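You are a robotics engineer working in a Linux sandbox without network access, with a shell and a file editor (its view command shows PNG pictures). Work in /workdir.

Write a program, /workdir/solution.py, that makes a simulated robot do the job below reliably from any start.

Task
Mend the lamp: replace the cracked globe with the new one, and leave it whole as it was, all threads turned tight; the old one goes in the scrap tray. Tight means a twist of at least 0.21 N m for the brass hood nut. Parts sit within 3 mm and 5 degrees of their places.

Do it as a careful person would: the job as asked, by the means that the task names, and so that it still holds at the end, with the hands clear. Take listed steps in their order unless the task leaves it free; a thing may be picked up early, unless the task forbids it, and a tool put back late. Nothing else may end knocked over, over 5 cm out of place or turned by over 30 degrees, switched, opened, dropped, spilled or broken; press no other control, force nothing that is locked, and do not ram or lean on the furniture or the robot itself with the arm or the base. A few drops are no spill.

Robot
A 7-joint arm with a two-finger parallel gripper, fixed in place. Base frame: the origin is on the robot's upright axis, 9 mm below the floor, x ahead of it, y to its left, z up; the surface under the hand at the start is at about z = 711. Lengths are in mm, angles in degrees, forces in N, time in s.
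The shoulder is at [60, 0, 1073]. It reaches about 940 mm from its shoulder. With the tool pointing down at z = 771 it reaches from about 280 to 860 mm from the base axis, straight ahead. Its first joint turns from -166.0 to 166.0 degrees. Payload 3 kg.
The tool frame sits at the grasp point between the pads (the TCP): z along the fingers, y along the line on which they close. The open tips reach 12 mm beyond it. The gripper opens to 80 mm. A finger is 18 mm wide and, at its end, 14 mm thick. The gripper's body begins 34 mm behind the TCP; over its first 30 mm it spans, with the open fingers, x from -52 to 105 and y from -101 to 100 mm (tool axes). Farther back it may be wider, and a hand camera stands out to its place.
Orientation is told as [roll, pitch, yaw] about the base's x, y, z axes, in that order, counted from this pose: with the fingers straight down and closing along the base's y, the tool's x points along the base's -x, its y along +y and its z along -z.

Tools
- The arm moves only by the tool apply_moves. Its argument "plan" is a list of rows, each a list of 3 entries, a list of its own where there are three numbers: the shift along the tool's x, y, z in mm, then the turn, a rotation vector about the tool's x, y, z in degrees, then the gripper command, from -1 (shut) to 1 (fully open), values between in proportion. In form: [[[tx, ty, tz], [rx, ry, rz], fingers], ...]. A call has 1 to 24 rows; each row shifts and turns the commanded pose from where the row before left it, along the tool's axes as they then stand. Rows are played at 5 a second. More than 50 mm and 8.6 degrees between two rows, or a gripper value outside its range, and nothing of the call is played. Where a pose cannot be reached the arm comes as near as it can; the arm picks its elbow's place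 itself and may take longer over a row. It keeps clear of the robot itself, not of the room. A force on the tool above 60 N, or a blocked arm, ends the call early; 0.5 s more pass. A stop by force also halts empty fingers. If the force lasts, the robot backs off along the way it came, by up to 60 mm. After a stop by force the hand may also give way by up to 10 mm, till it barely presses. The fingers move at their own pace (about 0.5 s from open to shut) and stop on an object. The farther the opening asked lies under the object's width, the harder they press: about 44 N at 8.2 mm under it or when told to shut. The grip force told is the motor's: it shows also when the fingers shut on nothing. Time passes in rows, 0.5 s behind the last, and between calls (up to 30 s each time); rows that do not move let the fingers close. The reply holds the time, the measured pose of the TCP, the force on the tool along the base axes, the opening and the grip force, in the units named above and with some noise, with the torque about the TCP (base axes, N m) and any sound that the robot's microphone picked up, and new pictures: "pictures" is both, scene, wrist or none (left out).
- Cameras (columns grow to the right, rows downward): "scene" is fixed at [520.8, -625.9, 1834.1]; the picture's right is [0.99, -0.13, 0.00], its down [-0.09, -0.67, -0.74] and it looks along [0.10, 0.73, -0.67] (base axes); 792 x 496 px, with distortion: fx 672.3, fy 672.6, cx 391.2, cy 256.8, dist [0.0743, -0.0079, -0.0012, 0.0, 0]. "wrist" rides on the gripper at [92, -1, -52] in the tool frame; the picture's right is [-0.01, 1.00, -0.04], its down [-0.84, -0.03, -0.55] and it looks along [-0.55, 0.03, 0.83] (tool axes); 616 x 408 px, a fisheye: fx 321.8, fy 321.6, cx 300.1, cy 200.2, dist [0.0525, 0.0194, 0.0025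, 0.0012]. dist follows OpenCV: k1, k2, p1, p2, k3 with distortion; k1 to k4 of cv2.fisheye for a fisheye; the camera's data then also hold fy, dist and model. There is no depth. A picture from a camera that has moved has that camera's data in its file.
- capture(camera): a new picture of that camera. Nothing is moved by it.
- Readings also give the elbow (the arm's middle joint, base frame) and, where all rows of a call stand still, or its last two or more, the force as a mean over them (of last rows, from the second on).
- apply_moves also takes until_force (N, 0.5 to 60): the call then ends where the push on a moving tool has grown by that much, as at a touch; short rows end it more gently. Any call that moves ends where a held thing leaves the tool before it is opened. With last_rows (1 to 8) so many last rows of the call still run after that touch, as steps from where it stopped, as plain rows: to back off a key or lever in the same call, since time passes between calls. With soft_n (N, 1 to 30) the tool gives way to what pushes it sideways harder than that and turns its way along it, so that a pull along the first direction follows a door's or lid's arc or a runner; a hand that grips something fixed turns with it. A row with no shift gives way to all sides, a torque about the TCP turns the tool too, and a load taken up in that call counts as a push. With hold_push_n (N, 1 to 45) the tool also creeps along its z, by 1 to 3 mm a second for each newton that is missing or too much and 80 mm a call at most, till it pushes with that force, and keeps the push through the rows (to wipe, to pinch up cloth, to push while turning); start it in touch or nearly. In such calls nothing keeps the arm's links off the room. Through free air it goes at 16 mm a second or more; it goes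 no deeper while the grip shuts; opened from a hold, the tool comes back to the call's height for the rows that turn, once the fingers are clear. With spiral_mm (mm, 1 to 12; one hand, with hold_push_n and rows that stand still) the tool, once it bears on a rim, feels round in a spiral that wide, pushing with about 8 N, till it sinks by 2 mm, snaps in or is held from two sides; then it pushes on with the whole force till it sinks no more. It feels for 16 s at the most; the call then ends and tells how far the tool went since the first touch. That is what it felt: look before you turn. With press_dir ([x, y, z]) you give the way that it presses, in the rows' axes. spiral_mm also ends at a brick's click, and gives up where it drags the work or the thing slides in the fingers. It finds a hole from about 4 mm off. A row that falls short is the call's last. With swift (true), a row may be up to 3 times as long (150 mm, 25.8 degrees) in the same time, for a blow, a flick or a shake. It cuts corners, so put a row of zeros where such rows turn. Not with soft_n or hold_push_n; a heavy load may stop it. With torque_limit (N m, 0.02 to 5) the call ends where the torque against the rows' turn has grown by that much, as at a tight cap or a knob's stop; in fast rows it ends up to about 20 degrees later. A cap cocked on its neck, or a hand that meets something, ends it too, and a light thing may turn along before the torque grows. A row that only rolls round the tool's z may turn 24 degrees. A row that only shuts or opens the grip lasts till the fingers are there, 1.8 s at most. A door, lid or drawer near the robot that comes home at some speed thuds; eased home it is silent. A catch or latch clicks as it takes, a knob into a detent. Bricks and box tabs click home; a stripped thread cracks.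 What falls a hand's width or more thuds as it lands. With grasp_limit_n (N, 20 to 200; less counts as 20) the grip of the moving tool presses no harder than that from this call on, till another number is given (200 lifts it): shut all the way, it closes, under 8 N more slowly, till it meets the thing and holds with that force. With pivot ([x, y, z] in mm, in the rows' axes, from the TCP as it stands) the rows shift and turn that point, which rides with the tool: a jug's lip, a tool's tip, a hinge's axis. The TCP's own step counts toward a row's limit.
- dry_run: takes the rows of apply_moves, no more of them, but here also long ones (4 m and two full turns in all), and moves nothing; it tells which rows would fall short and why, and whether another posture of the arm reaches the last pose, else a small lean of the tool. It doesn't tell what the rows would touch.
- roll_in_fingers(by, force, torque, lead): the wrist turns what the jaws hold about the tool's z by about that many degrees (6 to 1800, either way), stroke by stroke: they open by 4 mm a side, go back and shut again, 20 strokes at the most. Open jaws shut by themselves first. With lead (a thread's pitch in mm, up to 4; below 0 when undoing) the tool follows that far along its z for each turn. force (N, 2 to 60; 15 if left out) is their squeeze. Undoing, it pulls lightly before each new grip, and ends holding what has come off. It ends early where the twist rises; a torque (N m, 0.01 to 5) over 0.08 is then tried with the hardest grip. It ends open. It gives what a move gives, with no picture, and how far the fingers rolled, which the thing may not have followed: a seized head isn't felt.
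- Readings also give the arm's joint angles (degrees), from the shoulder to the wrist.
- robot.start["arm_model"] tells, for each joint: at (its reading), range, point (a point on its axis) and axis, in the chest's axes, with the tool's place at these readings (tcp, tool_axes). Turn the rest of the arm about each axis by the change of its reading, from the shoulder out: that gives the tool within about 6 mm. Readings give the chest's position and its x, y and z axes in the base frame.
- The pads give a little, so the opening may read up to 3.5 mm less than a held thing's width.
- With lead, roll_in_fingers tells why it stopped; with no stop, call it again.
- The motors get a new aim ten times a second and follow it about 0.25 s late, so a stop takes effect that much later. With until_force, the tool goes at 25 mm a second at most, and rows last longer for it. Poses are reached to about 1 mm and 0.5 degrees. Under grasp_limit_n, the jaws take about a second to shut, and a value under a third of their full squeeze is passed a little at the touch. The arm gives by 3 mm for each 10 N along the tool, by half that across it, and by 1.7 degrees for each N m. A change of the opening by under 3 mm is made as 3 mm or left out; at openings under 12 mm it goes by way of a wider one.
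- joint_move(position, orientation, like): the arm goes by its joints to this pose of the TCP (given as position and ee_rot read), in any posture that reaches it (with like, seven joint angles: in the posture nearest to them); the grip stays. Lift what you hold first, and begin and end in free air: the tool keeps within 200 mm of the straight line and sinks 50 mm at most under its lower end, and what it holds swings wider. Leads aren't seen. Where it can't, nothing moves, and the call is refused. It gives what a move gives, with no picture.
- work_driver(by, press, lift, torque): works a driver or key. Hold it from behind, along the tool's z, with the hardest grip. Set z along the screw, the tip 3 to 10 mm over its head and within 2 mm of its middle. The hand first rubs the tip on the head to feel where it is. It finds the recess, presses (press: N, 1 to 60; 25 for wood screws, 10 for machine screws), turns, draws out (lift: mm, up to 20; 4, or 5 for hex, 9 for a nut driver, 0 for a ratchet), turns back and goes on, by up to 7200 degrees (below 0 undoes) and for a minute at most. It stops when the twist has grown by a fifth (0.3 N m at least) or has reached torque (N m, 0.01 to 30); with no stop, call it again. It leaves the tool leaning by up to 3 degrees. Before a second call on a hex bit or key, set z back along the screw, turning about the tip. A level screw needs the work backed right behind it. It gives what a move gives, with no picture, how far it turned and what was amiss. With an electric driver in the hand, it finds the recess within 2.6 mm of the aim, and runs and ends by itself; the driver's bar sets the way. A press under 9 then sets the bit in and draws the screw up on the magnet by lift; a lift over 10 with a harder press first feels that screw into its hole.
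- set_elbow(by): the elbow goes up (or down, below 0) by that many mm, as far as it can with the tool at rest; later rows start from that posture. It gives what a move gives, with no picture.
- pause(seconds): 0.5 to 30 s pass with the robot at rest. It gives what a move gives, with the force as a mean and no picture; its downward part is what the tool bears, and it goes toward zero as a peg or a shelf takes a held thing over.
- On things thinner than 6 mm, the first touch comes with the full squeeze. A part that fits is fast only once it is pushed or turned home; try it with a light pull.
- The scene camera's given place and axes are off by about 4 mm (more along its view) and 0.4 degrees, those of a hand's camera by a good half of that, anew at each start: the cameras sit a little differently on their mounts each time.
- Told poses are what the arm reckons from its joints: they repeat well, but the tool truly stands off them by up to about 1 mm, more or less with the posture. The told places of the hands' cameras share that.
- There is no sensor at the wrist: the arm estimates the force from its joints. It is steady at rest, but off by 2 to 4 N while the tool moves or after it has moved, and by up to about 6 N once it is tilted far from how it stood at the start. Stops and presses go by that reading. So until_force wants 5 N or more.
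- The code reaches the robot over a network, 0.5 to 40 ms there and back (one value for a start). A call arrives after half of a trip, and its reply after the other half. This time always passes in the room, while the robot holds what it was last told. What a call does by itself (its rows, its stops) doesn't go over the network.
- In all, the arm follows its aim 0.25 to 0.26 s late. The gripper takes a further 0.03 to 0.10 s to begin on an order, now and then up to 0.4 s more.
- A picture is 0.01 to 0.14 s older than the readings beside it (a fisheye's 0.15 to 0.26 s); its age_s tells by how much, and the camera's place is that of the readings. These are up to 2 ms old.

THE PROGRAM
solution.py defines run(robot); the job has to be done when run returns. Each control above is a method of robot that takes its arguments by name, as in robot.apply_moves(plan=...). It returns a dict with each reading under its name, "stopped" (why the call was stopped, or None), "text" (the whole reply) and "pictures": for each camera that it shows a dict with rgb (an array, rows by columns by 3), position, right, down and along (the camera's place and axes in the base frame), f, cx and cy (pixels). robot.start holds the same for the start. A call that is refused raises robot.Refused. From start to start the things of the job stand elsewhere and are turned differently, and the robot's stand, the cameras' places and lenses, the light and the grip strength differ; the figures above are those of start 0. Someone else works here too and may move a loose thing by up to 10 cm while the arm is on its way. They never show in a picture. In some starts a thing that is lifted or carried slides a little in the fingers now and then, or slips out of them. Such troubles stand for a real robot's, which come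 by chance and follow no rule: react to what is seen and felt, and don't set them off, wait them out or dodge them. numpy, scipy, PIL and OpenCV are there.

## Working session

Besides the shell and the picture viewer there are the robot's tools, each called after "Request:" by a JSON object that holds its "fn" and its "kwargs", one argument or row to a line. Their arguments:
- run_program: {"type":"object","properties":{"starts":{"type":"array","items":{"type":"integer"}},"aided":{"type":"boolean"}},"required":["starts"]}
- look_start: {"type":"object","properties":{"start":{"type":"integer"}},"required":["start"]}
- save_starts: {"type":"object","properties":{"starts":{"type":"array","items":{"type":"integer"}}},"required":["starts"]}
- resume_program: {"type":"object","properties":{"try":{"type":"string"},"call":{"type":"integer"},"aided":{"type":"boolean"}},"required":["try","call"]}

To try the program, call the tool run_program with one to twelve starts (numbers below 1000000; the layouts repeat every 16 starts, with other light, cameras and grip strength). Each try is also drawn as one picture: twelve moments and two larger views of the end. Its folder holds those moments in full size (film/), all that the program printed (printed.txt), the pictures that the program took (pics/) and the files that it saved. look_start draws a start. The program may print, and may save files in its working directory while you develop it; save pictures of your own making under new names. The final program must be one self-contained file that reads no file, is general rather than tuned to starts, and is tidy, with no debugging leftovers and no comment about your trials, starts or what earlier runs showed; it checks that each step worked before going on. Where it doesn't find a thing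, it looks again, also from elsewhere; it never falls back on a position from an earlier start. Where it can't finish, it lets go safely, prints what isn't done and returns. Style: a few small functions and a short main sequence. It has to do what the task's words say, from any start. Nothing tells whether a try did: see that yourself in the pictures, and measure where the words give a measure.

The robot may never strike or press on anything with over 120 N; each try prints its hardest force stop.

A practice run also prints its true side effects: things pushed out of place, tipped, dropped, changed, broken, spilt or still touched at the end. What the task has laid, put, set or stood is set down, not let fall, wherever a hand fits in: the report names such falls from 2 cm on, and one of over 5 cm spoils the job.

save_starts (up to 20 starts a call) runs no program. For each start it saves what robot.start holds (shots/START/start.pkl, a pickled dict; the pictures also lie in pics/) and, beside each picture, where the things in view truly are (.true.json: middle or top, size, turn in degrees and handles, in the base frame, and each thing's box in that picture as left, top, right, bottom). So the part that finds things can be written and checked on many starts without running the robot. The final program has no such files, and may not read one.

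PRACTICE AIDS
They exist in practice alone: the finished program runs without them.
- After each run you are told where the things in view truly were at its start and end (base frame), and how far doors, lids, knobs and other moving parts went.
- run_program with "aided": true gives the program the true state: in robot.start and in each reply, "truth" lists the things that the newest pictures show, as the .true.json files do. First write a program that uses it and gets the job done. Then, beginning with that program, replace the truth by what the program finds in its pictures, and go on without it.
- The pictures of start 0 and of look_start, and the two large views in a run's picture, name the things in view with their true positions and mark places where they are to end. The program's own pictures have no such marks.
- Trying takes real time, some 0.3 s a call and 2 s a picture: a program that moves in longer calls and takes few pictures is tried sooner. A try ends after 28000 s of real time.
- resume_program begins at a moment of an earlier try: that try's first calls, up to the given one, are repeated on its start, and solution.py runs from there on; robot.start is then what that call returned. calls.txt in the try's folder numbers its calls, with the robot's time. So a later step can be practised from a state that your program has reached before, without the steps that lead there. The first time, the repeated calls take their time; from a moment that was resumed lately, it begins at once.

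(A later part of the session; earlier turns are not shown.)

```bash
cd /workdir; ls; ls dev; cat dev/full.py
```

```text
dev
pics
runs
shots
solution.py
start0
aided.py
base.py
bench.pkl
bench.py
bench2.py
calib.pkl
cling.py
data.py
drift.py
drops.py
e1.py
e2.py
e3.py
e4.py
e5.py
ed.py
ev.sh
full.py
full_v017.py
full_v023.py
hi.sh
hook_drop.py
inhand.py
inhand2.py
lg.sh
logwrap.py
mc.py
mont.py
nutoff.py
p1.py
probe.py
rp.py
sh.sh
slides.py
sum.py
t.py
t1.py
t10.py
t11.py
t12.py
t13.py
t14.py
t15.py
t16.py
t17.py
t18.py
t19.py
t2.py
t20.py
t3.py
t4.py
t5.py
t6.py
t7.py
t8.py
t9.py
t_close.py
trim.py
tw.py
vis.py
"""Mend the camping lamp: swap its cracked globe for the new one and scrap the old one.

Units are mm, degrees, N and N m. The lamp's parts are round, so each is found by matching the outlines
of a few cylinders against the pictures. Heights are measured and checked by touch.
"""
from contextlib import suppress
from dataclasses import dataclass, replace
from operator import itemgetter

import cv2
import numpy as np
from numpy.linalg import norm
from scipy.spatial.transform import Rotation

UP = np.array([0.0, 0.0, 1.0])

# Hues, as the first two channels of View.colour give them.
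RED, BRASS, BLUE, GLASS = (2.6, 0.1), (1.2, 1.6), (-0.85, -0.3), (-0.5, -0.1)

# The lamp's proportions as cylinders (radius, foot, top) above the table; its width and height are measured.
TANK = [(53.4, 18.5, 62.3)]
GLOBE = [(26, 123, 196), (26, 196, 196)]
HOOD = [(39.7, 190, 192), (17, 204, 216.3)]
NUT = [(12.6, 220.7, 233)]
BULK = [(60, 0, 20), (55, 0, 75), (48, 0, 112), (37, 0, 132), (16, 0, 196), (5, 0, 228)]
LAMP_HEIGHT, ROD_HEIGHT = 233.5, 227.5
THREAD_PITCH = 1.0
TRAY_FLOOR, TRAY_RIM = 4, 36

TIP, PALM = 12, 34               # the finger tips reach beyond the TCP, the palm stands behind it
FIRM, LIGHT = 200, 20            # grip limits
LEANS = range(-55, 45, 5)        # of the hand, to stand a fallen part up or to get close to the lamp
STROKE = (-60, 140)              # the yaws, from the lamp's bearing, between which the nut is turned
STROKE_LEAD = THREAD_PITCH * (STROKE[1] - STROKE[0]) / 360
TWIST_AIM, TWIST_LEAST = 0.42, 0.27
NUDGES = [(0, 0), (2, 0), (1, 1.7), (-1, 1.7), (-2, 0), (-1, -1.7), (1, -1.7), (0, 0)]
SEEN = 0.4                       # the least score of a thing that is really there
TRIES = 10


class Mishap(Exception):
    """A step went wrong, and may be tried again."""


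class Stuck(Exception):
    """A step cannot be done."""


# ---------------------------------------------------------------- geometry

def unit(vector):
    return vector / (norm(vector, axis=-1, keepdims=True) + 1e-9)


def grid(*ranges):
    return np.stack(np.meshgrid(*ranges, indexing="ij"), -1).reshape(-1, len(ranges)).astype(float)


def square(centre, half, step):
    """A level grid of places."""
    return centre + grid(np.arange(-half, half, step), np.arange(-half, half, step), [0])


def at(point, z):
    return np.array([point[0], point[1], z])


def apart(a, b):
    """Horizontal distance."""
    return np.hypot(a[..., 0] - b[..., 0], a[..., 1] - b[..., 1])


def direction(heading, tilt=90.0):
    """The unit vector that is tilted from upright toward a heading."""
    heading, tilt = np.radians(np.broadcast_arrays(heading, tilt))
    return np.stack([np.cos(heading) * np.sin(tilt), np.sin(heading) * np.sin(tilt), np.cos(tilt)], -1)


def heading_of(vector):
    return np.degrees(np.arctan2(vector[1], vector[0]))


def angle(a, b):
    return np.degrees(np.arccos(np.clip(a @ b, -1, 1)))


def tool_axes(pose):
    """A pose is the TCP (3 values), the swing of the fingers out of plumb (2) and the yaw."""
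    turn = Rotation.from_rotvec(at(pose[3:], 0), degrees=True) * Rotation.from_rotvec(pose[5] * UP, degrees=True)
    return turn.as_matrix() * [-1, 1, -1]


def scaled(shape, wide, tall, origin=0.0):
    return [(radius * wide, (foot - origin) * tall, (top - origin) * tall) for radius, foot, top in shape]


def outline(eye, centre, axis, radius, half, samples):
    """Points on a cylinder's outline as seen from the eye, and the way out of it at each."""
    along = np.sum((eye - centre) * axis, -1, keepdims=True)
    across = eye - centre - along * axis
    graze = np.arccos(np.minimum(1, radius / norm(across, axis=-1, keepdims=True)))
    arc, side = (np.linspace(-1, 1, 2 * n + 1)[1::2, None] for n in (samples, samples // 2))
    ends = [np.where(end * along > half, np.pi + arc * (np.pi - graze), arc * graze) for end in (-1, 1)]
    turn = np.concatenate(ends + [graze + 0 * side, -graze + 0 * side], 1, dtype=np.float32)
    level = np.concatenate([0 * arc - 1, 0 * arc + 1, side, side])
    radial = np.cos(turn) * unit(across) + np.sin(turn) * np.cross(axis, unit(across))
    return centre + radius * radial + level * half * axis, unit(radial + np.trunc(level) * axis)


# ---------------------------------------------------------------- seeing

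class View:
    """A picture and its camera. colour holds two log ratios, which shade leaves alone, and a little brightness."""

    def __init__(self, picture, shift=(0, 0, 0)):
        self.lens = picture
        self.axes = np.array([picture["right"], picture["down"], picture["along"]], float).T
        self.eye = picture["position"] + self.axes @ shift
        self.light = np.log(cv2.GaussianBlur(np.float32(picture["rgb"]), (0, 0), 0.7) + 10)
        self.colour = self.light @ np.float32([[2, 0, 0.08], [-2, 1, 0.08], [0, -1, 0.08]])

    def project(self, points):
        lens = self.lens
        x, y, z = np.moveaxis(np.float32((points - self.eye) @ self.axes), -1, 0)
        side = np.sqrt(x * x + y * y) + 1e-6
        ray, terms = np.minimum(np.arctan2(side, z), 1.4), lens["dist"][:4]
        if lens["model"] != "fisheye":
            ray, terms = np.tan(np.minimum(ray, 0.9)), terms[:2]
        gain = ray * np.polyval(np.float32([*terms[::-1], 1]), ray * ray) / side
        return np.float32(np.stack([lens["cx"] + lens["f"] * gain * x, lens["cy"] + lens["fy"] * gain * y], -1))

    def read(self, image, points):
        """The image's values where a table of points appears; NaN outside the picture."""
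        return np.concatenate([cv2.remap(image, self.project(points[first:first + 30000]), None, cv2.INTER_LINEAR,
                                         borderValue=(np.nan,) * 3) for first in range(0, len(points), 30000)])

    def contrast(self, hue, inside, outside):
        """How much nearer to the hue the inside points are. Without a hue, any change that is alike all round."""
        inner, outer = self.read(self.colour, inside), self.read(self.colour, outside)
        if hue:
            return norm(outer[..., :2] - np.float32(hue), axis=-1) - norm(inner[..., :2] - np.float32(hue), axis=-1)
        change = inner - outer
        usual = unit(np.nansum(change / (norm(change, axis=-1, keepdims=True) + 0.05), 1, keepdims=True))
        return np.sum(change * usual, -1)

    def match(self, hue, shape, centre, axis, blur, samples=10):
        """For each pose, how clearly the hue begins at the shape's outline: from -1 to 1."""
        centre, axis, scores = np.reshape(centre, (-1, 1, 3)), np.reshape(axis, (-1, 1, 3)), []
        for radius, foot, top in shape:
            middle = centre + axis * (foot + top) / 2
            points, outward = outline(self.eye, middle, axis, radius, (top - foot) / 2, samples)
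            band = outward * (blur + 1.3 * norm(middle - self.eye, axis=-1, keepdims=True) / self.lens["f"])
            step = self.contrast(hue, points - band, points + band) - 0.04
            scores.append(np.nan_to_num(step / (abs(step) + 0.3 / (1 + 3 * blur)), nan=-0.2).mean(1))
        return np.mean(scores, 0)


@dataclass(eq=False)
class Part:
    name: str
    hue: tuple
    shape: list           # cylinders about its centre
    tilts: tuple          # at which it can rest
    height: float
    width: float          # where it is gripped
    hold: float           # the TCP's height over its centre
    seat: np.ndarray      # its centre on the lamp
    centre: np.ndarray    # None while its place is unknown
    axis: np.ndarray

    @property
    def radius(self):
        return self.shape[0][0]

    def depth(self, axis):
        """How far the part reaches below its centre."""
        return abs(axis[..., 2]) * self.height / 2 + np.hypot(axis[..., 0], axis[..., 1]) * self.radius

    def match(self, views, centre, axis, blur):
        """How sharply each pose fits."""
        return np.sort([view.match(self.hue, self.shape, centre, axis, blur) for view in views], 0)[-3:].mean(0)

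    def shows(self, views, centre, axis, slack=0.12):
        """How much of the main outline shows in each pose, in the views that hide it least."""
        scores = [view.match(self.hue, self.shape[:1], centre, axis, slack * self.radius, 6) for view in views]
        return np.sort(scores, 0)[-3:].mean(0)

    def wrong_way_round(self, view, centre, axis):
        """For the nut, which can rest on either end: a dark hole shows in its open end only."""
        radius, foot, top = self.shape[0]
        closed, across = (view.eye - centre) @ axis > 0, unit(np.cross(axis, view.eye - centre))
        patch = grid(*[np.linspace(-0.4, 0.4, 9) * radius] * 2) @ [across, np.cross(axis, across)]
        light = view.read(view.light[..., 1], (centre + axis * (top if closed else foot) + patch)[None])
        return 180 in self.tilts and closed != (np.median(light) - np.percentile(light, 10) < 0.12)


def lamp_parts(base, wide, tall):
    """The nut, the hood, the cracked globe and the new globe of a lamp of this size."""
    def part(name, hue, shape, tilts, foot, top, width, grip, seated=True):
        middle = (foot + top) / 2
        seat = base + UP * middle * tall
        return Part(name, hue, scaled(shape, wide, tall, middle), tilts, (top - foot) * tall, width * wide,
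                    grip - middle * tall, seat, seat if seated else None, UP)
    over_rod = ROD_HEIGHT * tall + 2 - PALM
    return (part("nut", BRASS, NUT, (0, 90, 180), 216.3, LAMP_HEIGHT, 26, 216.3 * tall + TIP + 3),
            part("hood", RED, HOOD, (0,), 190, 216.3, 34, 203.3 * tall + TIP + 1),
            part("cracked globe", None, GLOBE, (0, 90), 123, 196, 52, over_rod),
            part("new globe", GLASS, GLOBE, (0, 90), 123, 196, 52, over_rod, seated=False))


def refine(score, guess, spread, blur, rounds=14):
    """Cross-entropy search for the values with the best score; the blur shrinks as it closes in."""
    random, values, cover = np.random.default_rng(0), np.array(guess, float), np.diag(np.square(spread))
    for fade in np.linspace(1, 0, rounds) ** 2:
        trials = random.multivariate_normal(values, cover, 32 * len(values))
        best = trials[np.argsort(-score(trials, blur * fade))[:4 * len(values)]]
        cover = 0.3 * cover + 0.7 * (best - values).T @ (best - values) / len(best)
        values = best.mean(0)
    return values, score(values[None], 0)[0]


def guess_lamp(views, hand):
    """The place below the hand's level at which a red tank and a red hood show best in all views."""
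    places = grid(np.arange(-300, 950, 20), np.arange(-900, 901, 20), hand[2] - np.arange(280, 650, 20))
    places = places[abs(np.hypot(places[:, 0], places[:, 1]) - 650) < 320]
    aside, high, sign = np.array([[-35, 45, 1], [35, 45, 1], [0, 35, 1], [-22, 197, 1], [22, 197, 1],
                                  [-80, 45, -1], [80, 45, -1], [-60, 197, -1], [60, 197, -1]]).T
    score = 0
    for view in views:
        red = np.clip((view.colour[..., 0] - 0.9) / 0.6, 0, 1)
        across = unit(np.cross(places - view.eye, UP))[:, None]
        score += np.nan_to_num(view.read(red, places[:, None] + aside[:, None] * across + high[:, None] * UP)) @ sign
    return np.median(places[score > score.max() - 0.3], 0)


def fit_lamp(views, guess, spread, blur):
    """Fit the lamp's base (3 values), its width and height factors, and the camera's shift on its mount (3)."""
    def score(trials, blur):
        wide, tall = trials.T[3:5, :, None, None]
        return np.mean([view.match(hue, scaled(shape[:1], wide, tall), trials[:, :3] - trials[:, 5:] @ view.axes.T,
                                   UP, blur)
                        for view in views for hue, shape in ((RED, TANK), (RED, HOOD), (None, NUT))], 0)
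    values, _ = refine(score, [*guess, 0, 0, 0], spread, blur, rounds=24)
    DBG("lamp", values, _, score(values[None], blur / 3)[0])
    if score(values[None], blur / 3)[0] < SEEN:
        raise Mishap("the lamp does not show")
    return values


def fit_resting(views, part, place):
    """Fit a part that stands or lies near a place on a level surface: how well it shows, its centre and its axis."""
    def pose(trials):
        axis = direction(trials[..., 2], trials[..., 3])
        return np.stack([trials[..., 0], trials[..., 1], place[2] + part.depth(axis)], -1), axis
    fits = []
    for heading, tilt in [(0, tilt) for tilt in part.tilts] + [(90, 90), (180, 90), (270, 90)] * (90 in part.tilts):
        values, sharp = refine(lambda trials, blur: part.match(views, *pose(trials), blur),
                               [*place[:2], heading, tilt], [8, 8, 30, 0], 0.25 * part.radius)
        shown = part.shows(views, *pose(values))[0]
        fits.append((sharp + 0.3 * shown - 0.15 * part.wrong_way_round(views[-1], *pose(values)), shown, *pose(values)))
    DBG("fit", part.name, *max(fits, key=itemgetter(0))[2:], np.array([f[0] for f in fits]), max(fits, key=itemgetter(0))[1])
    return max(fits, key=itemgetter(0))[1:]


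def scan_table(views, part, places):
    """The poses in which a part seems to rest at any of the places, best first."""
    score, fits = part.shows(views, places + UP * part.height / 2, UP, 0.35), []
    for _ in range(5):
        place = places[score.argmax()]
        score[apart(places, place) < 3 * part.radius] = -1
        fits.append(fit_resting(views, part, place))
    fits.sort(key=itemgetter(0), reverse=True)
    return [(centre, axis) for shown, centre, axis in fits if shown > SEEN and apart(places, centre).min() < 8]


def find_tray(views, near):
    """The corners of the blue tray that stands near a place, or None."""
    cells = square(near + UP * TRAY_RIM / 2, 520, 4).reshape(260, 260, 3)
    unlike = np.array([norm(view.read(view.colour, cells)[..., :2] - BLUE, axis=-1) for view in views])
    blue = 3 * np.sum(unlike < 0.55, 0) > np.sum(np.isfinite(unlike), 0)
    blue = cv2.morphologyEx(np.uint8(blue), cv2.MORPH_OPEN, np.ones((3, 3)))
    patches = cv2.findContours(blue, cv2.RETR_EXTERNAL, cv2.CHAIN_APPROX_SIMPLE)[0]
    for patch in sorted(patches, key=cv2.contourArea, reverse=True):
        box = cv2.minAreaRect(np.float32(cells[patch[:, 0, 1], patch[:, 0, 0], :2]))
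        if 90 < min(box[1]) and max(box[1]) < 200:
            DBG("tray", np.array(box[0]), np.array(box[1]))
            return np.array([at(corner, near[2]) for corner in cv2.boxPoints(box)])
    return None


def card_columns(views, places, inward):
    """Columns (x, y, radius, top) that cover the standing leaflet, which leans away from the robot."""
< truncated lines 360-676 >
...bs(pose[5] - bearing) + 2 * max(0, bent_back) + 40 * mishaps

    def choose(self, part, options):
        """Of the options (cost, point, yaw, leans), the cheapest that has room and is in reach, or None."""
        arm, hand, columns, rated = self.arm, hand_points(part.width + 20), self.obstacles(part), []
        for cost, point, yaw, *leans in options:
            poses = [arm.pose(point, yaw, lean) for lean in leans]
            room = min(self.room(pose, hand, columns) for pose in poses)
            if room > 2 and -105 < poses[0][5] - arm.bearing(point) < 195:
                rated.append((cost + self.awkwardness(poses[0]) + 400 / min(room, 45), (point, yaw, leans[0]), poses))
        for cost, (point, yaw, lean), poses in sorted(rated, key=itemgetter(0))[:200]:
            if arm.reaches(arm.pose(at(point, self.cruise()), yaw, lean), *poses):
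                DBG("choose", round(cost), point, round(yaw), lean, len(poses), round(self.room(poses[0], hand, columns)))
                return point, yaw, lean
        DBG("choose nothing of", len(rated))
        return None

    def best_grasp(self, part, leans):
        """A part that has fallen over is taken with a lean, so that the hand can stand it up afterwards."""
        lying, options = abs(part.axis[2]) < 0.5, []
        for turn, lean in grid(range(0, 360, 10), leans):
            yaw, axis, point = heading_of(part.axis) + turn, part.axis, part.centre + (not lying) * part.hold * UP
            askew = lying * abs((turn + 90) % 180 - 90)
            if lying or lean:
                point[2] = max(point[2] + 3 * (not lying), self.table + TIP + 6)
            if lying and part is self.new:
                axis = axis * np.sign(axis @ direction(yaw))
                point += (part.height / 2 - 16) * axis * (not askew)
            if askew <= 20 or part is self.nut:
                cost = abs(lean) if askew or part is self.old else angle(axis, direction(yaw, -lean))
                options.append((cost + 60 * (cost > 1) + askew + 250 * (askew > 0), point, yaw, lean))
        return self.choose(part, options)

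    def set_down_options(self, part, place, cost=0.0):
        """Ways to rest the held part at a place: upright, or else with room to take it again with a lean."""
        for yaw, lean in grid(self.arm.bearing(place) + np.arange(-90, 181, 30), [0] if self.plumb() else LEANS):
            offset, axis = self.load @ tool_axes(self.arm.pose(place, yaw, lean)).T
            point, tilt = place + part.depth(axis) * UP - offset, angle(axis, UP)
            point[2] = max(point[2], place[2] + TIP + 5)
            unsteady = abs(tilt - 90 * round(tilt / 90))
            if unsteady < 28 and tilt < 45:
                yield cost + 3 * unsteady, point, yaw, lean
            elif unsteady < 28:
                yield cost + 3 * unsteady + tilt + 60, point, yaw, lean, -45
                yield cost + 3 * unsteady + tilt + 160, point, yaw, lean

    def free_spot(self, part):
        """How to set the held part down, best on the robot's side of the lamp."""
        distance, turn = grid((160, 210, 260), range(-140, 141, 20)).T
        places = self.clear_of_others(part, self.base - distance[:, None] * direction(self.bearing + turn), 70)
        best = self.base - 120 * direction(self.bearing)
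        spot = self.choose(part, [option for place in places if 390 < apart(place, self.arm.shoulder) < 750
                                  for option in self.set_down_options(part, place, 0.04 * apart(place, best))])
        if not spot:
            raise Stuck(f"there is no room to set the {part.name} down")
        return spot

    def plumb(self):
        """Whether the held part's axis lies along the fingers."""
        return angle(self.load[1], -UP) < 2

    def cruise(self):
        """The level at which the hand and what it holds pass over the lamp."""
        hanging = self.carried.hold + self.carried.height / 2 if self.arm.held else 0
        return self.top() + max(50, hanging + 20)

    def rise(self):
        if self.arm.aim[2] < self.cruise() - 1:
            self.arm.move(at(self.arm.aim, self.cruise()))

    def travel(self, point, yaw, lean=0, gap=np.inf):
        """Go to the gap above a point: straight if the hand is nearly there, or else by way of the cruise level."""
        arm, end = self.arm, at(point, min(point[2] + gap, self.cruise()))
        if np.any(abs(arm.pose(end, yaw, lean) - arm.aim) > (12, 12, np.inf, 12, 12, 15)):
            if not lean:
                arm.unwind()
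            self.rise()
            arm.move(at(point, self.cruise()), yaw, lean)
            if np.any(abs(arm.measured() - arm.aim) > (4, 4, 3, 0.8, 0.8, 2)):  # a stop has shifted the aim
                arm.aim = arm.measured()
        if not np.allclose(arm.aim, arm.pose(end, yaw, lean)):
            arm.move(end, yaw, lean)

    # ------------------------------------------------------------ taking and putting

    def feel(self, part, below=4):
        """How far the part's top stands above its place on the lamp, by touch."""
        level = part.seat[2] + part.height / 2 + TIP
        self.travel(part.seat, self.bearing)
        self.arm.grip(part.width - 13)
        proud = self.arm.touch(level - below) - level
        DBG("feel", part.name, proud)
        self.rise()
        return proud

    def take(self, part):
        arm = self.arm
        if part.centre is None or not (self.on_lamp(part) or self.approach(part)):
            self.search(part)
        grasp = (part.centre + part.hold * UP, self.bearing, 0) if self.on_lamp(part) else self.best_grasp(part, LEANS)
        if not grasp:
            raise Mishap("there is no room for the hand")
        self.travel(*grasp, gap=50)
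        arm.grip(part.width + 20)
        if arm.move(*grasp, step=5, until_force=12) and arm.position[2] > grasp[0][2] + 8:
            raise Mishap("the fingers met something on their way down")
        arm.trim()
        if part is self.nut and self.on_lamp(part):
            self.unscrew()
        arm.grasp(part.width if abs(part.axis[2]) > 0.5 else min(part.width, part.height), part.width)
        self.load = np.array([part.centre - grasp[0], part.axis]) @ tool_axes(arm.aim)
        if part is self.new and self.load[1, 2] > 0:
            self.load[1] *= -1  # a globe may stand on either end
        self.carried, part.centre = part, None
        arm.lift(part.height + 25, step=6)

    def set_down(self, part, point, yaw, lean):
        self.travel(point, yaw, lean, gap=85)
        if not -10 < self.arm.touch(point[2] - 10) - point[2] < 22:
            self.tray = None
            raise Mishap("it did not come to rest where it should")
        offset, axis = self.load @ tool_axes(self.arm.aim).T
        part.axis = direction(heading_of(axis), 90 * round(angle(axis, UP) / 90))
        part.centre = at(point + offset, self.table + part.depth(part.axis))
        self.let_go(part)

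    def let_go(self, part):
        self.arm.grip(part.width + 20)
        self.arm.lift(40, step=10)

    def park(self, part):
        self.set_down(part, *self.free_spot(part))
        if self.plumb() and not self.sight(part, []):
            raise Mishap("it does not show where it was set down")

    def look_into_tray(self):
        """Look at the tray from above, following it if it has been moved; the views."""
        lookouts = self.lookouts()
        for _ in range(TRIES):
            if self.tray is None:
                place, views = next(lookouts, (self.base, []))
                self.tray = find_tray(views, place) if views else None
                continue
            middle, views = at(self.tray.mean(0), self.table), []
            for yaw in self.arm.bearing(middle) + np.array([-25, 25]):
                self.travel(middle - 40 * direction(yaw), yaw)
                views.append(self.look())
            self.tray = find_tray(views, middle)
            if self.tray is not None and apart(self.tray.mean(0), middle) < 25:
                return views
        raise Stuck("the scrap tray was not found")

    def in_tray(self, part):
        """Whether the sooty globe shows in the tray, against whose blue it has a warm hue."""
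        views = self.look_into_tray()
        places = square(self.tray.mean(0) + TRAY_FLOOR * UP, 70, 4)
        return bool(scan_table(views, replace(part, hue=BRASS), places[self.inside_tray(places) > part.radius]))

    def scrap(self, part):
        if self.tray is None or not self.plumb():
            self.look_into_tray()
        spot = self.choose(part, self.set_down_options(part, self.tray.mean(0) + TRAY_FLOOR * UP))
        if not spot:
            raise Stuck("the scrap tray is out of reach")
        self.set_down(part, *spot)
        if not self.in_tray(part):
            raise Mishap("it does not show in the tray")

    def lower_onto_lamp(self, part, yaw, proud=0.0):
        """Lower the held part over the rod, feeling round if it stays high. It may have slid a little in the fingers."""
        arm, level = self.arm, part.seat[2] + part.hold + proud
        self.travel(part.seat, yaw)
        arm.touch(arm.aim[2] - 12)
        arm.trim()
        for place in arm.aim[:2] + NUDGES:
            arm.move(at(place, arm.aim[2]))
            high = arm.touch(level - 5) - level
            DBG("high", part.name, high)
            if high < 2.5:
                return
        if high > 9:
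            raise Mishap("it does not go down into its place")

    def seat(self, part):
        self.lower_onto_lamp(part, self.bearing)
        self.let_go(part)
        if abs(self.feel(part)) > 2:
            raise Mishap("it does not sit right")
        part.centre, part.axis = part.seat, UP

    # ------------------------------------------------------------ the nut

    def regrip_nut(self, proud, yaw):
        """Open the fingers and bring them round the nut, which stands so far above its place."""
        self.arm.grip(self.nut.width + 16)
        self.arm.move(self.nut.seat + (self.nut.hold + np.clip(proud, 0, 6)) * UP)
        self.arm.move(self.arm.aim, self.bearing + yaw)

    def unscrew(self):
        """Turn the nut off, trying before the first stroke and after each whether it is free; note the thread's length."""
        for stroke in range(24):
            proud = self.nut.centre[2] - self.nut.seat[2] + stroke * STROKE_LEAD
            self.regrip_nut(proud - STROKE_LEAD, STROKE[0])
            self.arm.grip(0)
            if stroke:
                self.arm.move(self.arm.aim, self.bearing + STROKE[1])
            if self.arm.comes_free():
                self.thread = self.thread or proud
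                return
        raise Mishap("it does not come off the rod")

    def twist(self):
        """Turn a little further; the torque about the rod."""
        self.arm.move(self.arm.aim, self.arm.aim[5] - 3)
        return self.arm.reading["wrist_torque"][2]

    def tighten(self):
        """Turn the nut in small steps with a firm grip; the highest twist that it bore, as a mean of six readings."""
        self.regrip_nut(0, 110)
        idle = np.mean([self.twist() for _ in range(12)])
        self.arm.grip(0)
        twists, borne = [], 0.0
        while len(twists) < 40 and borne < TWIST_AIM:
            twists.append(self.twist() - idle)
            borne = max(borne, sum(twists[-6:]) / 6)
        DBG("twists", idle, borne, np.array(twists))
        self.let_go(self.nut)
        return borne

    def start_thread(self):
        arm = self.arm
        self.lower_onto_lamp(self.nut, self.bearing + STROKE[1], self.thread)
        for yaw in (np.mean(STROKE), STROKE[0]):
            arm.touch(arm.aim[2] - 6)
            arm.lift(-2)
            arm.move(arm.aim, self.bearing + yaw)
        arm.lift(1)
        if arm.comes_free():
            raise Mishap("its thread did not catch")

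    def screw_on(self, nut):
        self.start_thread()
        arm, proud = self.arm, self.thread - STROKE_LEAD
        for _ in range(3):
            for level in np.arange(proud, -1.5 * STROKE_LEAD, -STROKE_LEAD):
                self.regrip_nut(level, STROKE[1])
                arm.grip(0, LIGHT)
                arm.move(arm.aim, self.bearing + STROKE[0])
            twist, proud = self.tighten(), self.feel(nut)
            if abs(proud) < 1.5 and twist > TWIST_LEAST:
                return
        raise Mishap("it does not run down") if abs(proud) >= 1.5 else Stuck(f"the nut bore only {twist:.2f} N m")

    # ------------------------------------------------------------ whole steps

    def bring(self, part, put):
        """Take a part and put it somewhere. After a mishap, or if it hangs askew, it is set down and taken anew."""
        for attempt in range(TRIES):
            try:
                if self.arm.held and self.arm.comes_free():
                    self.park(part)
                elif attempt:
                    self.arm.grip(part.width + 20)
                self.take(part)
                if self.plumb() or part is self.old:
                    return put(part)
            except Mishap as mishap:
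                print(f"Trying the {part.name} again: {mishap}.")
                part.centre = None
                self.failed.append(self.arm.measured())
        raise Stuck(f"the {part.name} could not be put in its place")

    def discard(self, part):
        """Bring a part to the tray; one that has slipped into it where the fingers cannot follow is left there."""
        try:
            self.bring(part, self.scrap)
        except Stuck:
            if self.arm.held or not self.in_tray(part):
                raise

    def stand_back(self):
        """Set down whatever is still held, and take the hand well clear."""
        arm = self.arm
        with suppress(Mishap, Stuck):
            if arm.held:
                self.park(self.carried)
        with suppress(Mishap):
            if arm.held:
                arm.touch(self.table)
            arm.grip(min(80, arm.reading["grip_width"] + 20))
            arm.move(at(arm.aim, self.home[2]))


def run(robot):
    job = Job(robot)
    steps = [("find the lamp", job.find_lamp),
             ("take off the nut", lambda: job.bring(job.nut, job.park)),
             ("take off the hood", lambda: job.bring(job.hood, job.park)),
             ("scrap the cracked globe", lambda: job.discard(job.old)),
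             ("fit the new globe", lambda: job.bring(job.new, job.seat)),
             ("put the hood back", lambda: job.bring(job.hood, job.seat)),
             ("screw the nut tight", lambda: job.bring(job.nut, job.screw_on))]
    for index, (name, step) in enumerate(steps):
        try:
            step()
        except (Mishap, Stuck, robot.Refused) as reason:
            print(f"Stopped, because {reason}. Not done: {', '.join(name for name, _ in steps[index:])}.")
            break
    else:
        print("The lamp is mended, and the cracked globe is in the scrap tray.")
    job.stand_back()
```

```bash
cd /workdir; sed -n 268,590p dev/full.py
```

```text
    for _ in range(5):
        place = places[score.argmax()]
        score[apart(places, place) < 3 * part.radius] = -1
        fits.append(fit_resting(views, part, place))
    fits.sort(key=itemgetter(0), reverse=True)
    return [(centre, axis) for shown, centre, axis in fits if shown > SEEN and apart(places, centre).min() < 8]


def find_tray(views, near):
    """The corners of the blue tray that stands near a place, or None."""
    cells = square(near + UP * TRAY_RIM / 2, 520, 4).reshape(260, 260, 3)
    unlike = np.array([norm(view.read(view.colour, cells)[..., :2] - BLUE, axis=-1) for view in views])
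    blue = 3 * np.sum(unlike < 0.55, 0) > np.sum(np.isfinite(unlike), 0)
    blue = cv2.morphologyEx(np.uint8(blue), cv2.MORPH_OPEN, np.ones((3, 3)))
    patches = cv2.findContours(blue, cv2.RETR_EXTERNAL, cv2.CHAIN_APPROX_SIMPLE)[0]
    for patch in sorted(patches, key=cv2.contourArea, reverse=True):
        box = cv2.minAreaRect(np.float32(cells[patch[:, 0, 1], patch[:, 0, 0], :2]))
        if 90 < min(box[1]) and max(box[1]) < 200:
            DBG("tray", np.array(box[0]), np.array(box[1]))
            return np.array([at(corner, near[2]) for corner in cv2.boxPoints(box)])
    return None


def card_columns(views, places, inward):
    """Columns (x, y, radius, top) that cover the standing leaflet, which leans away from the robot."""
    lines, votes = places[:, None] + np.arange(0, 130, 10)[:, None] * inward, []
    for view in views:
        blue = view.light[..., 2]
        paper = (blue > np.median(blue) + 0.35) & (norm(view.colour[..., :2], axis=-1) < 0.45)
        paper = cv2.morphologyEx(np.float32(paper), cv2.MORPH_OPEN, np.ones((2, 2)))
        votes.append(view.read(cv2.morphologyEx(paper, cv2.MORPH_CLOSE, np.ones((35, 35))), lines) > 0.5)
    card = np.sum(votes, 0) >= 2
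    return [(x, y, 10, z + 23 * row.sum()) for (x, y, z), row in zip(places, card) if row[0]]


# ---------------------------------------------------------------- moving

class Arm:
    """Moves the arm. aim is the commanded pose, held the width of what the fingers carry."""

    def __init__(self, robot):
        self.robot, self.reading = robot, robot.start
        self.shoulder = np.add(robot.start["chest position"], robot.start["arm_model"]["point"][0])
        self.aim, self.lean, self.fingers, self.held = self.measured(), 0, 1.0, 0

    @property
    def position(self):
        return np.array(self.reading["position"], float)

    def bearing(self, point):
        return heading_of(point[:3] - self.shoulder)

    def wound(self, point, yaw):
        """The same yaw, counted within the range of the last joint."""
        least = self.bearing(point) - 135
        return least + (yaw - least) % 360

    def measured(self):
        turn = Rotation.from_euler("xyz", self.reading["ee_rot"], degrees=True)
        swing = unit(np.cross(UP, turn.apply(UP))) * angle(UP, turn.apply(UP))
        yaw = (Rotation.from_rotvec(-swing, degrees=True) * turn).as_rotvec(degrees=True)[2]
        return np.array([*self.position, *swing[:2], self.wound(self.position, yaw)])

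    def wrist(self, pose):
        along = tool_axes(pose)[:, 2]
        inward = self.shoulder - pose[:3]
        return pose[:3] - 207 * along + 88 * unit(inward - (inward @ along) * along)

    def pose(self, point, yaw, lean=0):
        """The fingers lean toward the yaw as asked, and outward as far as it takes to reach the point."""
        pose = np.array([*point[:3], *lean * direction(yaw - 90)[:2], self.wound(point, yaw)])
        for _ in range(90):
            if norm(self.wrist(pose) - self.shoulder) < 715:
                break
            pose[3:5] += 0.5 * direction(self.bearing(point) - 90)[:2]
        return pose

    def rows(self, count, *goals):
        """Rows that lead through the goals, so many to each."""
        legs = np.linspace([self.aim, *goals[:-1]], goals, count + 1, axis=1)
        poses, rows = np.vstack([self.aim, *legs[:, 1:]]), []
        for last, pose in zip(poses, poses[1:]):
            back = tool_axes(last).T
            turn = Rotation.from_matrix(back @ tool_axes(pose)).as_rotvec(degrees=True)
            rows.append([*np.round([back @ (pose - last)[:3], turn], 5).tolist(), self.fingers])
        return rows

    def reaches(self, *poses):
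        return "fall short" not in self.robot.dry_run(plan=self.rows(8, *poses))["text"]

    def play(self, rows, **options):
        """Play rows; whether they ended early, which is a mishap unless an option asks for it."""
        self.reading = self.robot.apply_moves(plan=rows, **options)
        stop = self.reading["stopped"] or ("out of reach" if "out of reach" in self.reading["text"] else "")
        slipped = self.held and self.reading["grip_width"] < self.held - 6
        if "on the row's line" in stop:
            self.aim[2] = self.position[2]
        elif stop or slipped:
            self.aim = self.measured()
        if slipped:
            self.held = 0
            raise Mishap("it slipped out of the fingers")
        if stop and not options:
            raise Mishap(f"the arm stopped: {stop}")
        return bool(stop)

    def move(self, point, yaw=None, lean=None, step=35, **options):
        """Go along a straight line; whether a touch ended it."""
        self.lean = self.lean if lean is None else lean
        goal = self.pose(point, self.aim[5] if yaw is None else yaw, self.lean)
        shift, swing, spin = map(norm, np.split(goal - self.aim, [3, 5]))
        rows = self.rows(int(max(shift / step, (swing + spin) / (8 if shift + swing else 20))) + 1, goal)
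        self.aim = goal
        return any(self.play(rows[first:first + 24], **options) for first in range(0, len(rows), 24))

    def lift(self, by, **options):
        return self.move(self.aim[:3] + by * UP, **options)

    def trim(self):
        """Make up for what the hand stands beside its aim."""
        self.move(at(2 * self.aim[:3] - self.position, self.aim[2]))

    def unwind(self):
        """A strong lean may turn the wrist over. If so, go up, and by the joints back to the first posture."""
        start = self.robot.start
        if abs(self.reading["joint angles"][4]) > 90:
            with suppress(Mishap):
                self.move(at(self.aim, start["position"][2]))
            self.reading = self.robot.joint_move(position=start["position"], orientation=start["ee_rot"],
                                                 like=start["joint angles"])
            self.aim, self.lean = self.measured(), 0

    def grip(self, width, force=FIRM):
        self.fingers, self.held = float(np.clip(width / 40 - 1, -1, 1)), 0
        self.play(self.rows(3, self.aim), grasp_limit_n=force)
        return self.reading["grip_width"]

    def grasp(self, least, most):
        found = self.grip(least - 25)
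        if not least - 6 < found < most + 4:
            raise Mishap("the fingers missed it")
        self.held = found

    def touch(self, lowest):
        """Go down till the hand rests on something or is at the lowest level; its height then."""
        for _ in range(60):
            touched = self.move(at(self.aim, min(lowest, self.aim[2])), step=2, until_force=6)
            self.lift(-3)
            if self.position[2] > self.aim[2] + 1.6 or not touched:
                break
        level = self.position[2]
        self.move(at(self.aim, level))
        return level

    def comes_free(self):
        """Pull lightly at what is gripped; if it stays fast, ease off again."""
        rest, level = self.aim[:3], self.position[2]
        for pull, rise in ((4, 0.7), (8, 4)):
            self.move(at(rest, level + pull), step=2)
            if self.position[2] < level + rise:
                self.move(rest)
                return False
        return True


def hand_points(opening):
    """Points on the fingers and between them, on the gripper's body and on the camera, in the tool's frame."""
    return np.vstack([grid((-9, 9), np.linspace(-1, 1, 9) * (opening / 2 + 14), (TIP,)),
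                      grid((-32, 0, 32), np.linspace(-102, 102, 9), (-PALM, -90)),
                      grid((-52,), np.linspace(-50, 50, 5), (-47, -90)),
                      grid((55, 78, 100), (-25, 0, 25), (-50,)), grid((112,), (-25, 0, 25), (-64, -90))])


# ---------------------------------------------------------------- the job

class Job:
    """What is known of the table, and the steps of the work."""

    def __init__(self, robot):
        self.robot, self.arm = robot, Arm(robot)
        self.home, self.camera_shift = self.arm.position, np.zeros(3)
        self.card, self.tray, self.thread = [], None, 0.0
        self.carried, self.load = None, np.array([0 * UP, -UP])  # its centre and axis in the tool's frame
        self.failed = []  # the hand's poses at mishaps

    def set_lamp(self, values):
        self.base, self.size, self.camera_shift = values[:3], values[3:5], values[5:]
        self.table, self.bearing = values[2], self.arm.bearing(values)
        self.parts = self.nut, self.hood, self.old, self.new = lamp_parts(self.base, *self.size)

    # ------------------------------------------------------------ looking

    def look(self, camera="wrist"):
        self.robot.pause(seconds=0.5)  # pictures lag behind the arm
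        return View(self.robot.capture(camera=camera)["pictures"][camera], self.camera_shift * (camera == "wrist"))

    def survey(self, place):
        """Three views of a place from high up, and the scene camera's."""
        arm, views = self.arm, []
        bearing, distance = arm.bearing(place), np.clip(apart(place, arm.shoulder) - 200, 330, 700)
        middle = at(arm.shoulder, self.home[2]) + distance * direction(bearing)
        arm.move(at(arm.aim, self.home[2]))
        for aside in (0, 180, -180):
            point = middle + aside * direction(bearing + 90)
            if arm.reaches(arm.pose(point, bearing)):
                arm.move(point, bearing, 0)
            views.append(self.look())
        return views + [self.look("scene")]

    def map_table(self, views):
        self.tray, places = find_tray(views, self.base), square(self.base, 450, 18)
        places = places[(apart(places, self.base) > 120) & (self.inside_tray(places) < -30)]
        self.card = card_columns(views[:3], places, -direction(self.bearing))
        for pose in scan_table(views, self.new, self.hiding_places(self.new, self.base))[:1]:
            self.new.centre, self.new.axis = pose

    def measure_lamp(self, place):
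        """Fit the lamp from afar and from all round, then once more with its top and the table found by touch."""
        far, near = self.survey(place), []
        self.set_lamp(fit_lamp(far[:3], [*guess_lamp(far, self.home), 1, 1], [12, 12, 12, .05, .05, 0, 0, 0], 12))
        for yaw in self.bearing + np.array([-80, 170, 85, 0]):
            self.travel(self.base - 15 * (direction(self.bearing) + direction(yaw)), yaw)
            near.append(self.look())
        self.set_lamp(fit_lamp(near, [*self.base, *self.size], [6, 6, 0, .03, .02, 2, 2, 2], 8))
        self.map_table(far)
        top = self.top() + self.feel(self.nut, 25)
        self.travel(*self.free_spot(self.nut), gap=50)
        table = self.arm.touch(self.table - 25) - TIP
        self.set_lamp(fit_lamp(near, [*at(self.base, table), self.size[0], (top - table) / LAMP_HEIGHT],
                               [3, 3, 0, .02, 0, 2, 2, 2], 5))
        self.map_table(far)

    def find_lamp(self):
        views = [View(picture) for picture in self.robot.start["pictures"].values()]
        for turn in (None, 0, -50, 50, -100):
            try:
                if turn is not None:
                    views = self.survey(self.arm.shoulder + 600 * direction(self.arm.bearing(self.home) + turn))
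                return self.measure_lamp(guess_lamp(views, self.home))
            except Mishap as mishap:
                print(f"Looking again: {mishap}.")
        raise Stuck("the lamp was not found")

    def lookouts(self):
        """Surveys of ever more of the table: the place looked at and the views."""
        for out, aside in ((0, 0), (-200, 0), (200, 0), (-150, 330), (-150, -330)):
            place = self.base + out * direction(self.bearing) + aside * direction(self.bearing + 90)
            yield place, self.survey(place)

    def hiding_places(self, part, near):
        """The places on the table at which the part might be. The tray's blue would pass for the new globe's."""
        places = square(near, 440, 4 + part.radius / 7)
        places = places[(apart(places, self.base) < 620) & (apart(places, self.arm.shoulder) < 950)]
        places = self.clear_of_others(part, places, part.radius - 14)
        return places[self.inside_tray(places) < 0] if part is self.new else places

    def sight(self, part, views, least=SEEN / 2):
        """Look again at a part on the table; whether it shows, in which case its pose is fitted anew."""
        self.arm.grip(80)
        view = self.look()
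        _, centre, axis = fit_resting(views + [view], part, at(part.centre, self.table))
        DBG("close", part.name, part.shows([view], centre, axis)[0])
        if part.shows([view], centre, axis)[0] < least:
            return False
        views.append(view)
        part.centre, part.axis = centre, axis
        return True

    def approach(self, part):
        """Come down over a part on the table, sighting it on the way; whether it is there to be taken."""
        views = []
        for back, gap, least in ((70, np.inf, SEEN), (0, 50, SEEN / 2)):
            grasp = self.best_grasp(part, [0]) or self.best_grasp(part, LEANS)
            if not grasp:
                return False
            point, yaw, lean = grasp
            self.travel(point - back * direction(yaw), yaw, 0 if back else lean, gap)
            seen = self.sight(part, views, least)
        return seen

    def search(self, part):
        """Find a part anew: on the lamp by touch, or else on the table."""
        proud = self.feel(part)
        if proud > -3:
            part.centre, part.axis = part.seat + proud * UP, UP
            return
        for place, views in self.lookouts():
            for part.centre, part.axis in scan_table(views, part, self.hiding_places(part, place))[:3]:
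                if self.approach(part):
                    return
        part.centre = None
        raise Stuck(f"the {part.name} is nowhere within sight and reach")

    # ------------------------------------------------------------ keeping clear

    def top(self):
        return self.table + LAMP_HEIGHT * self.size[1]

    def on_lamp(self, part):
        return apart(part.centre, self.base) < 1

    def inside_tray(self, places):
        """How far each place lies inside the tray's rim."""
        if self.tray is None:
            return np.full(len(places), -np.inf)
        return np.array([cv2.pointPolygonTest(np.float32(self.tray[:, :2]), place[:2], True) for place in places])

    def obstacles(self, part):
        """Columns (x, y, radius, top) round the robot's stand and all on the table but the part."""
        columns = self.card + [(*self.arm.shoulder[:2], 260, self.arm.shoulder[2] - 320)]
        columns += [(*self.base[:2], radius, self.table + top) for radius, _, top in scaled(BULK, *self.size)]
        columns += [(*other.centre[:2], other.radius + other.height / 4 * (1 - abs(other.axis[2])),
                     other.centre[2] + other.depth(other.axis))
                    for other in self.parts if other is not part and other.centre is not None]
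        if self.tray is not None:
            rim = np.linspace(self.tray, np.roll(self.tray, 1, 0), 16).reshape(-1, 3)
            columns += [(x, y, 4, self.table + TRAY_RIM) for x, y, _ in rim]
        return np.array(columns)

    def clear_of_others(self, part, places, margin):
        for column in self.obstacles(part):
            places = places[apart(places, column) > column[2] + margin]
        return places
```

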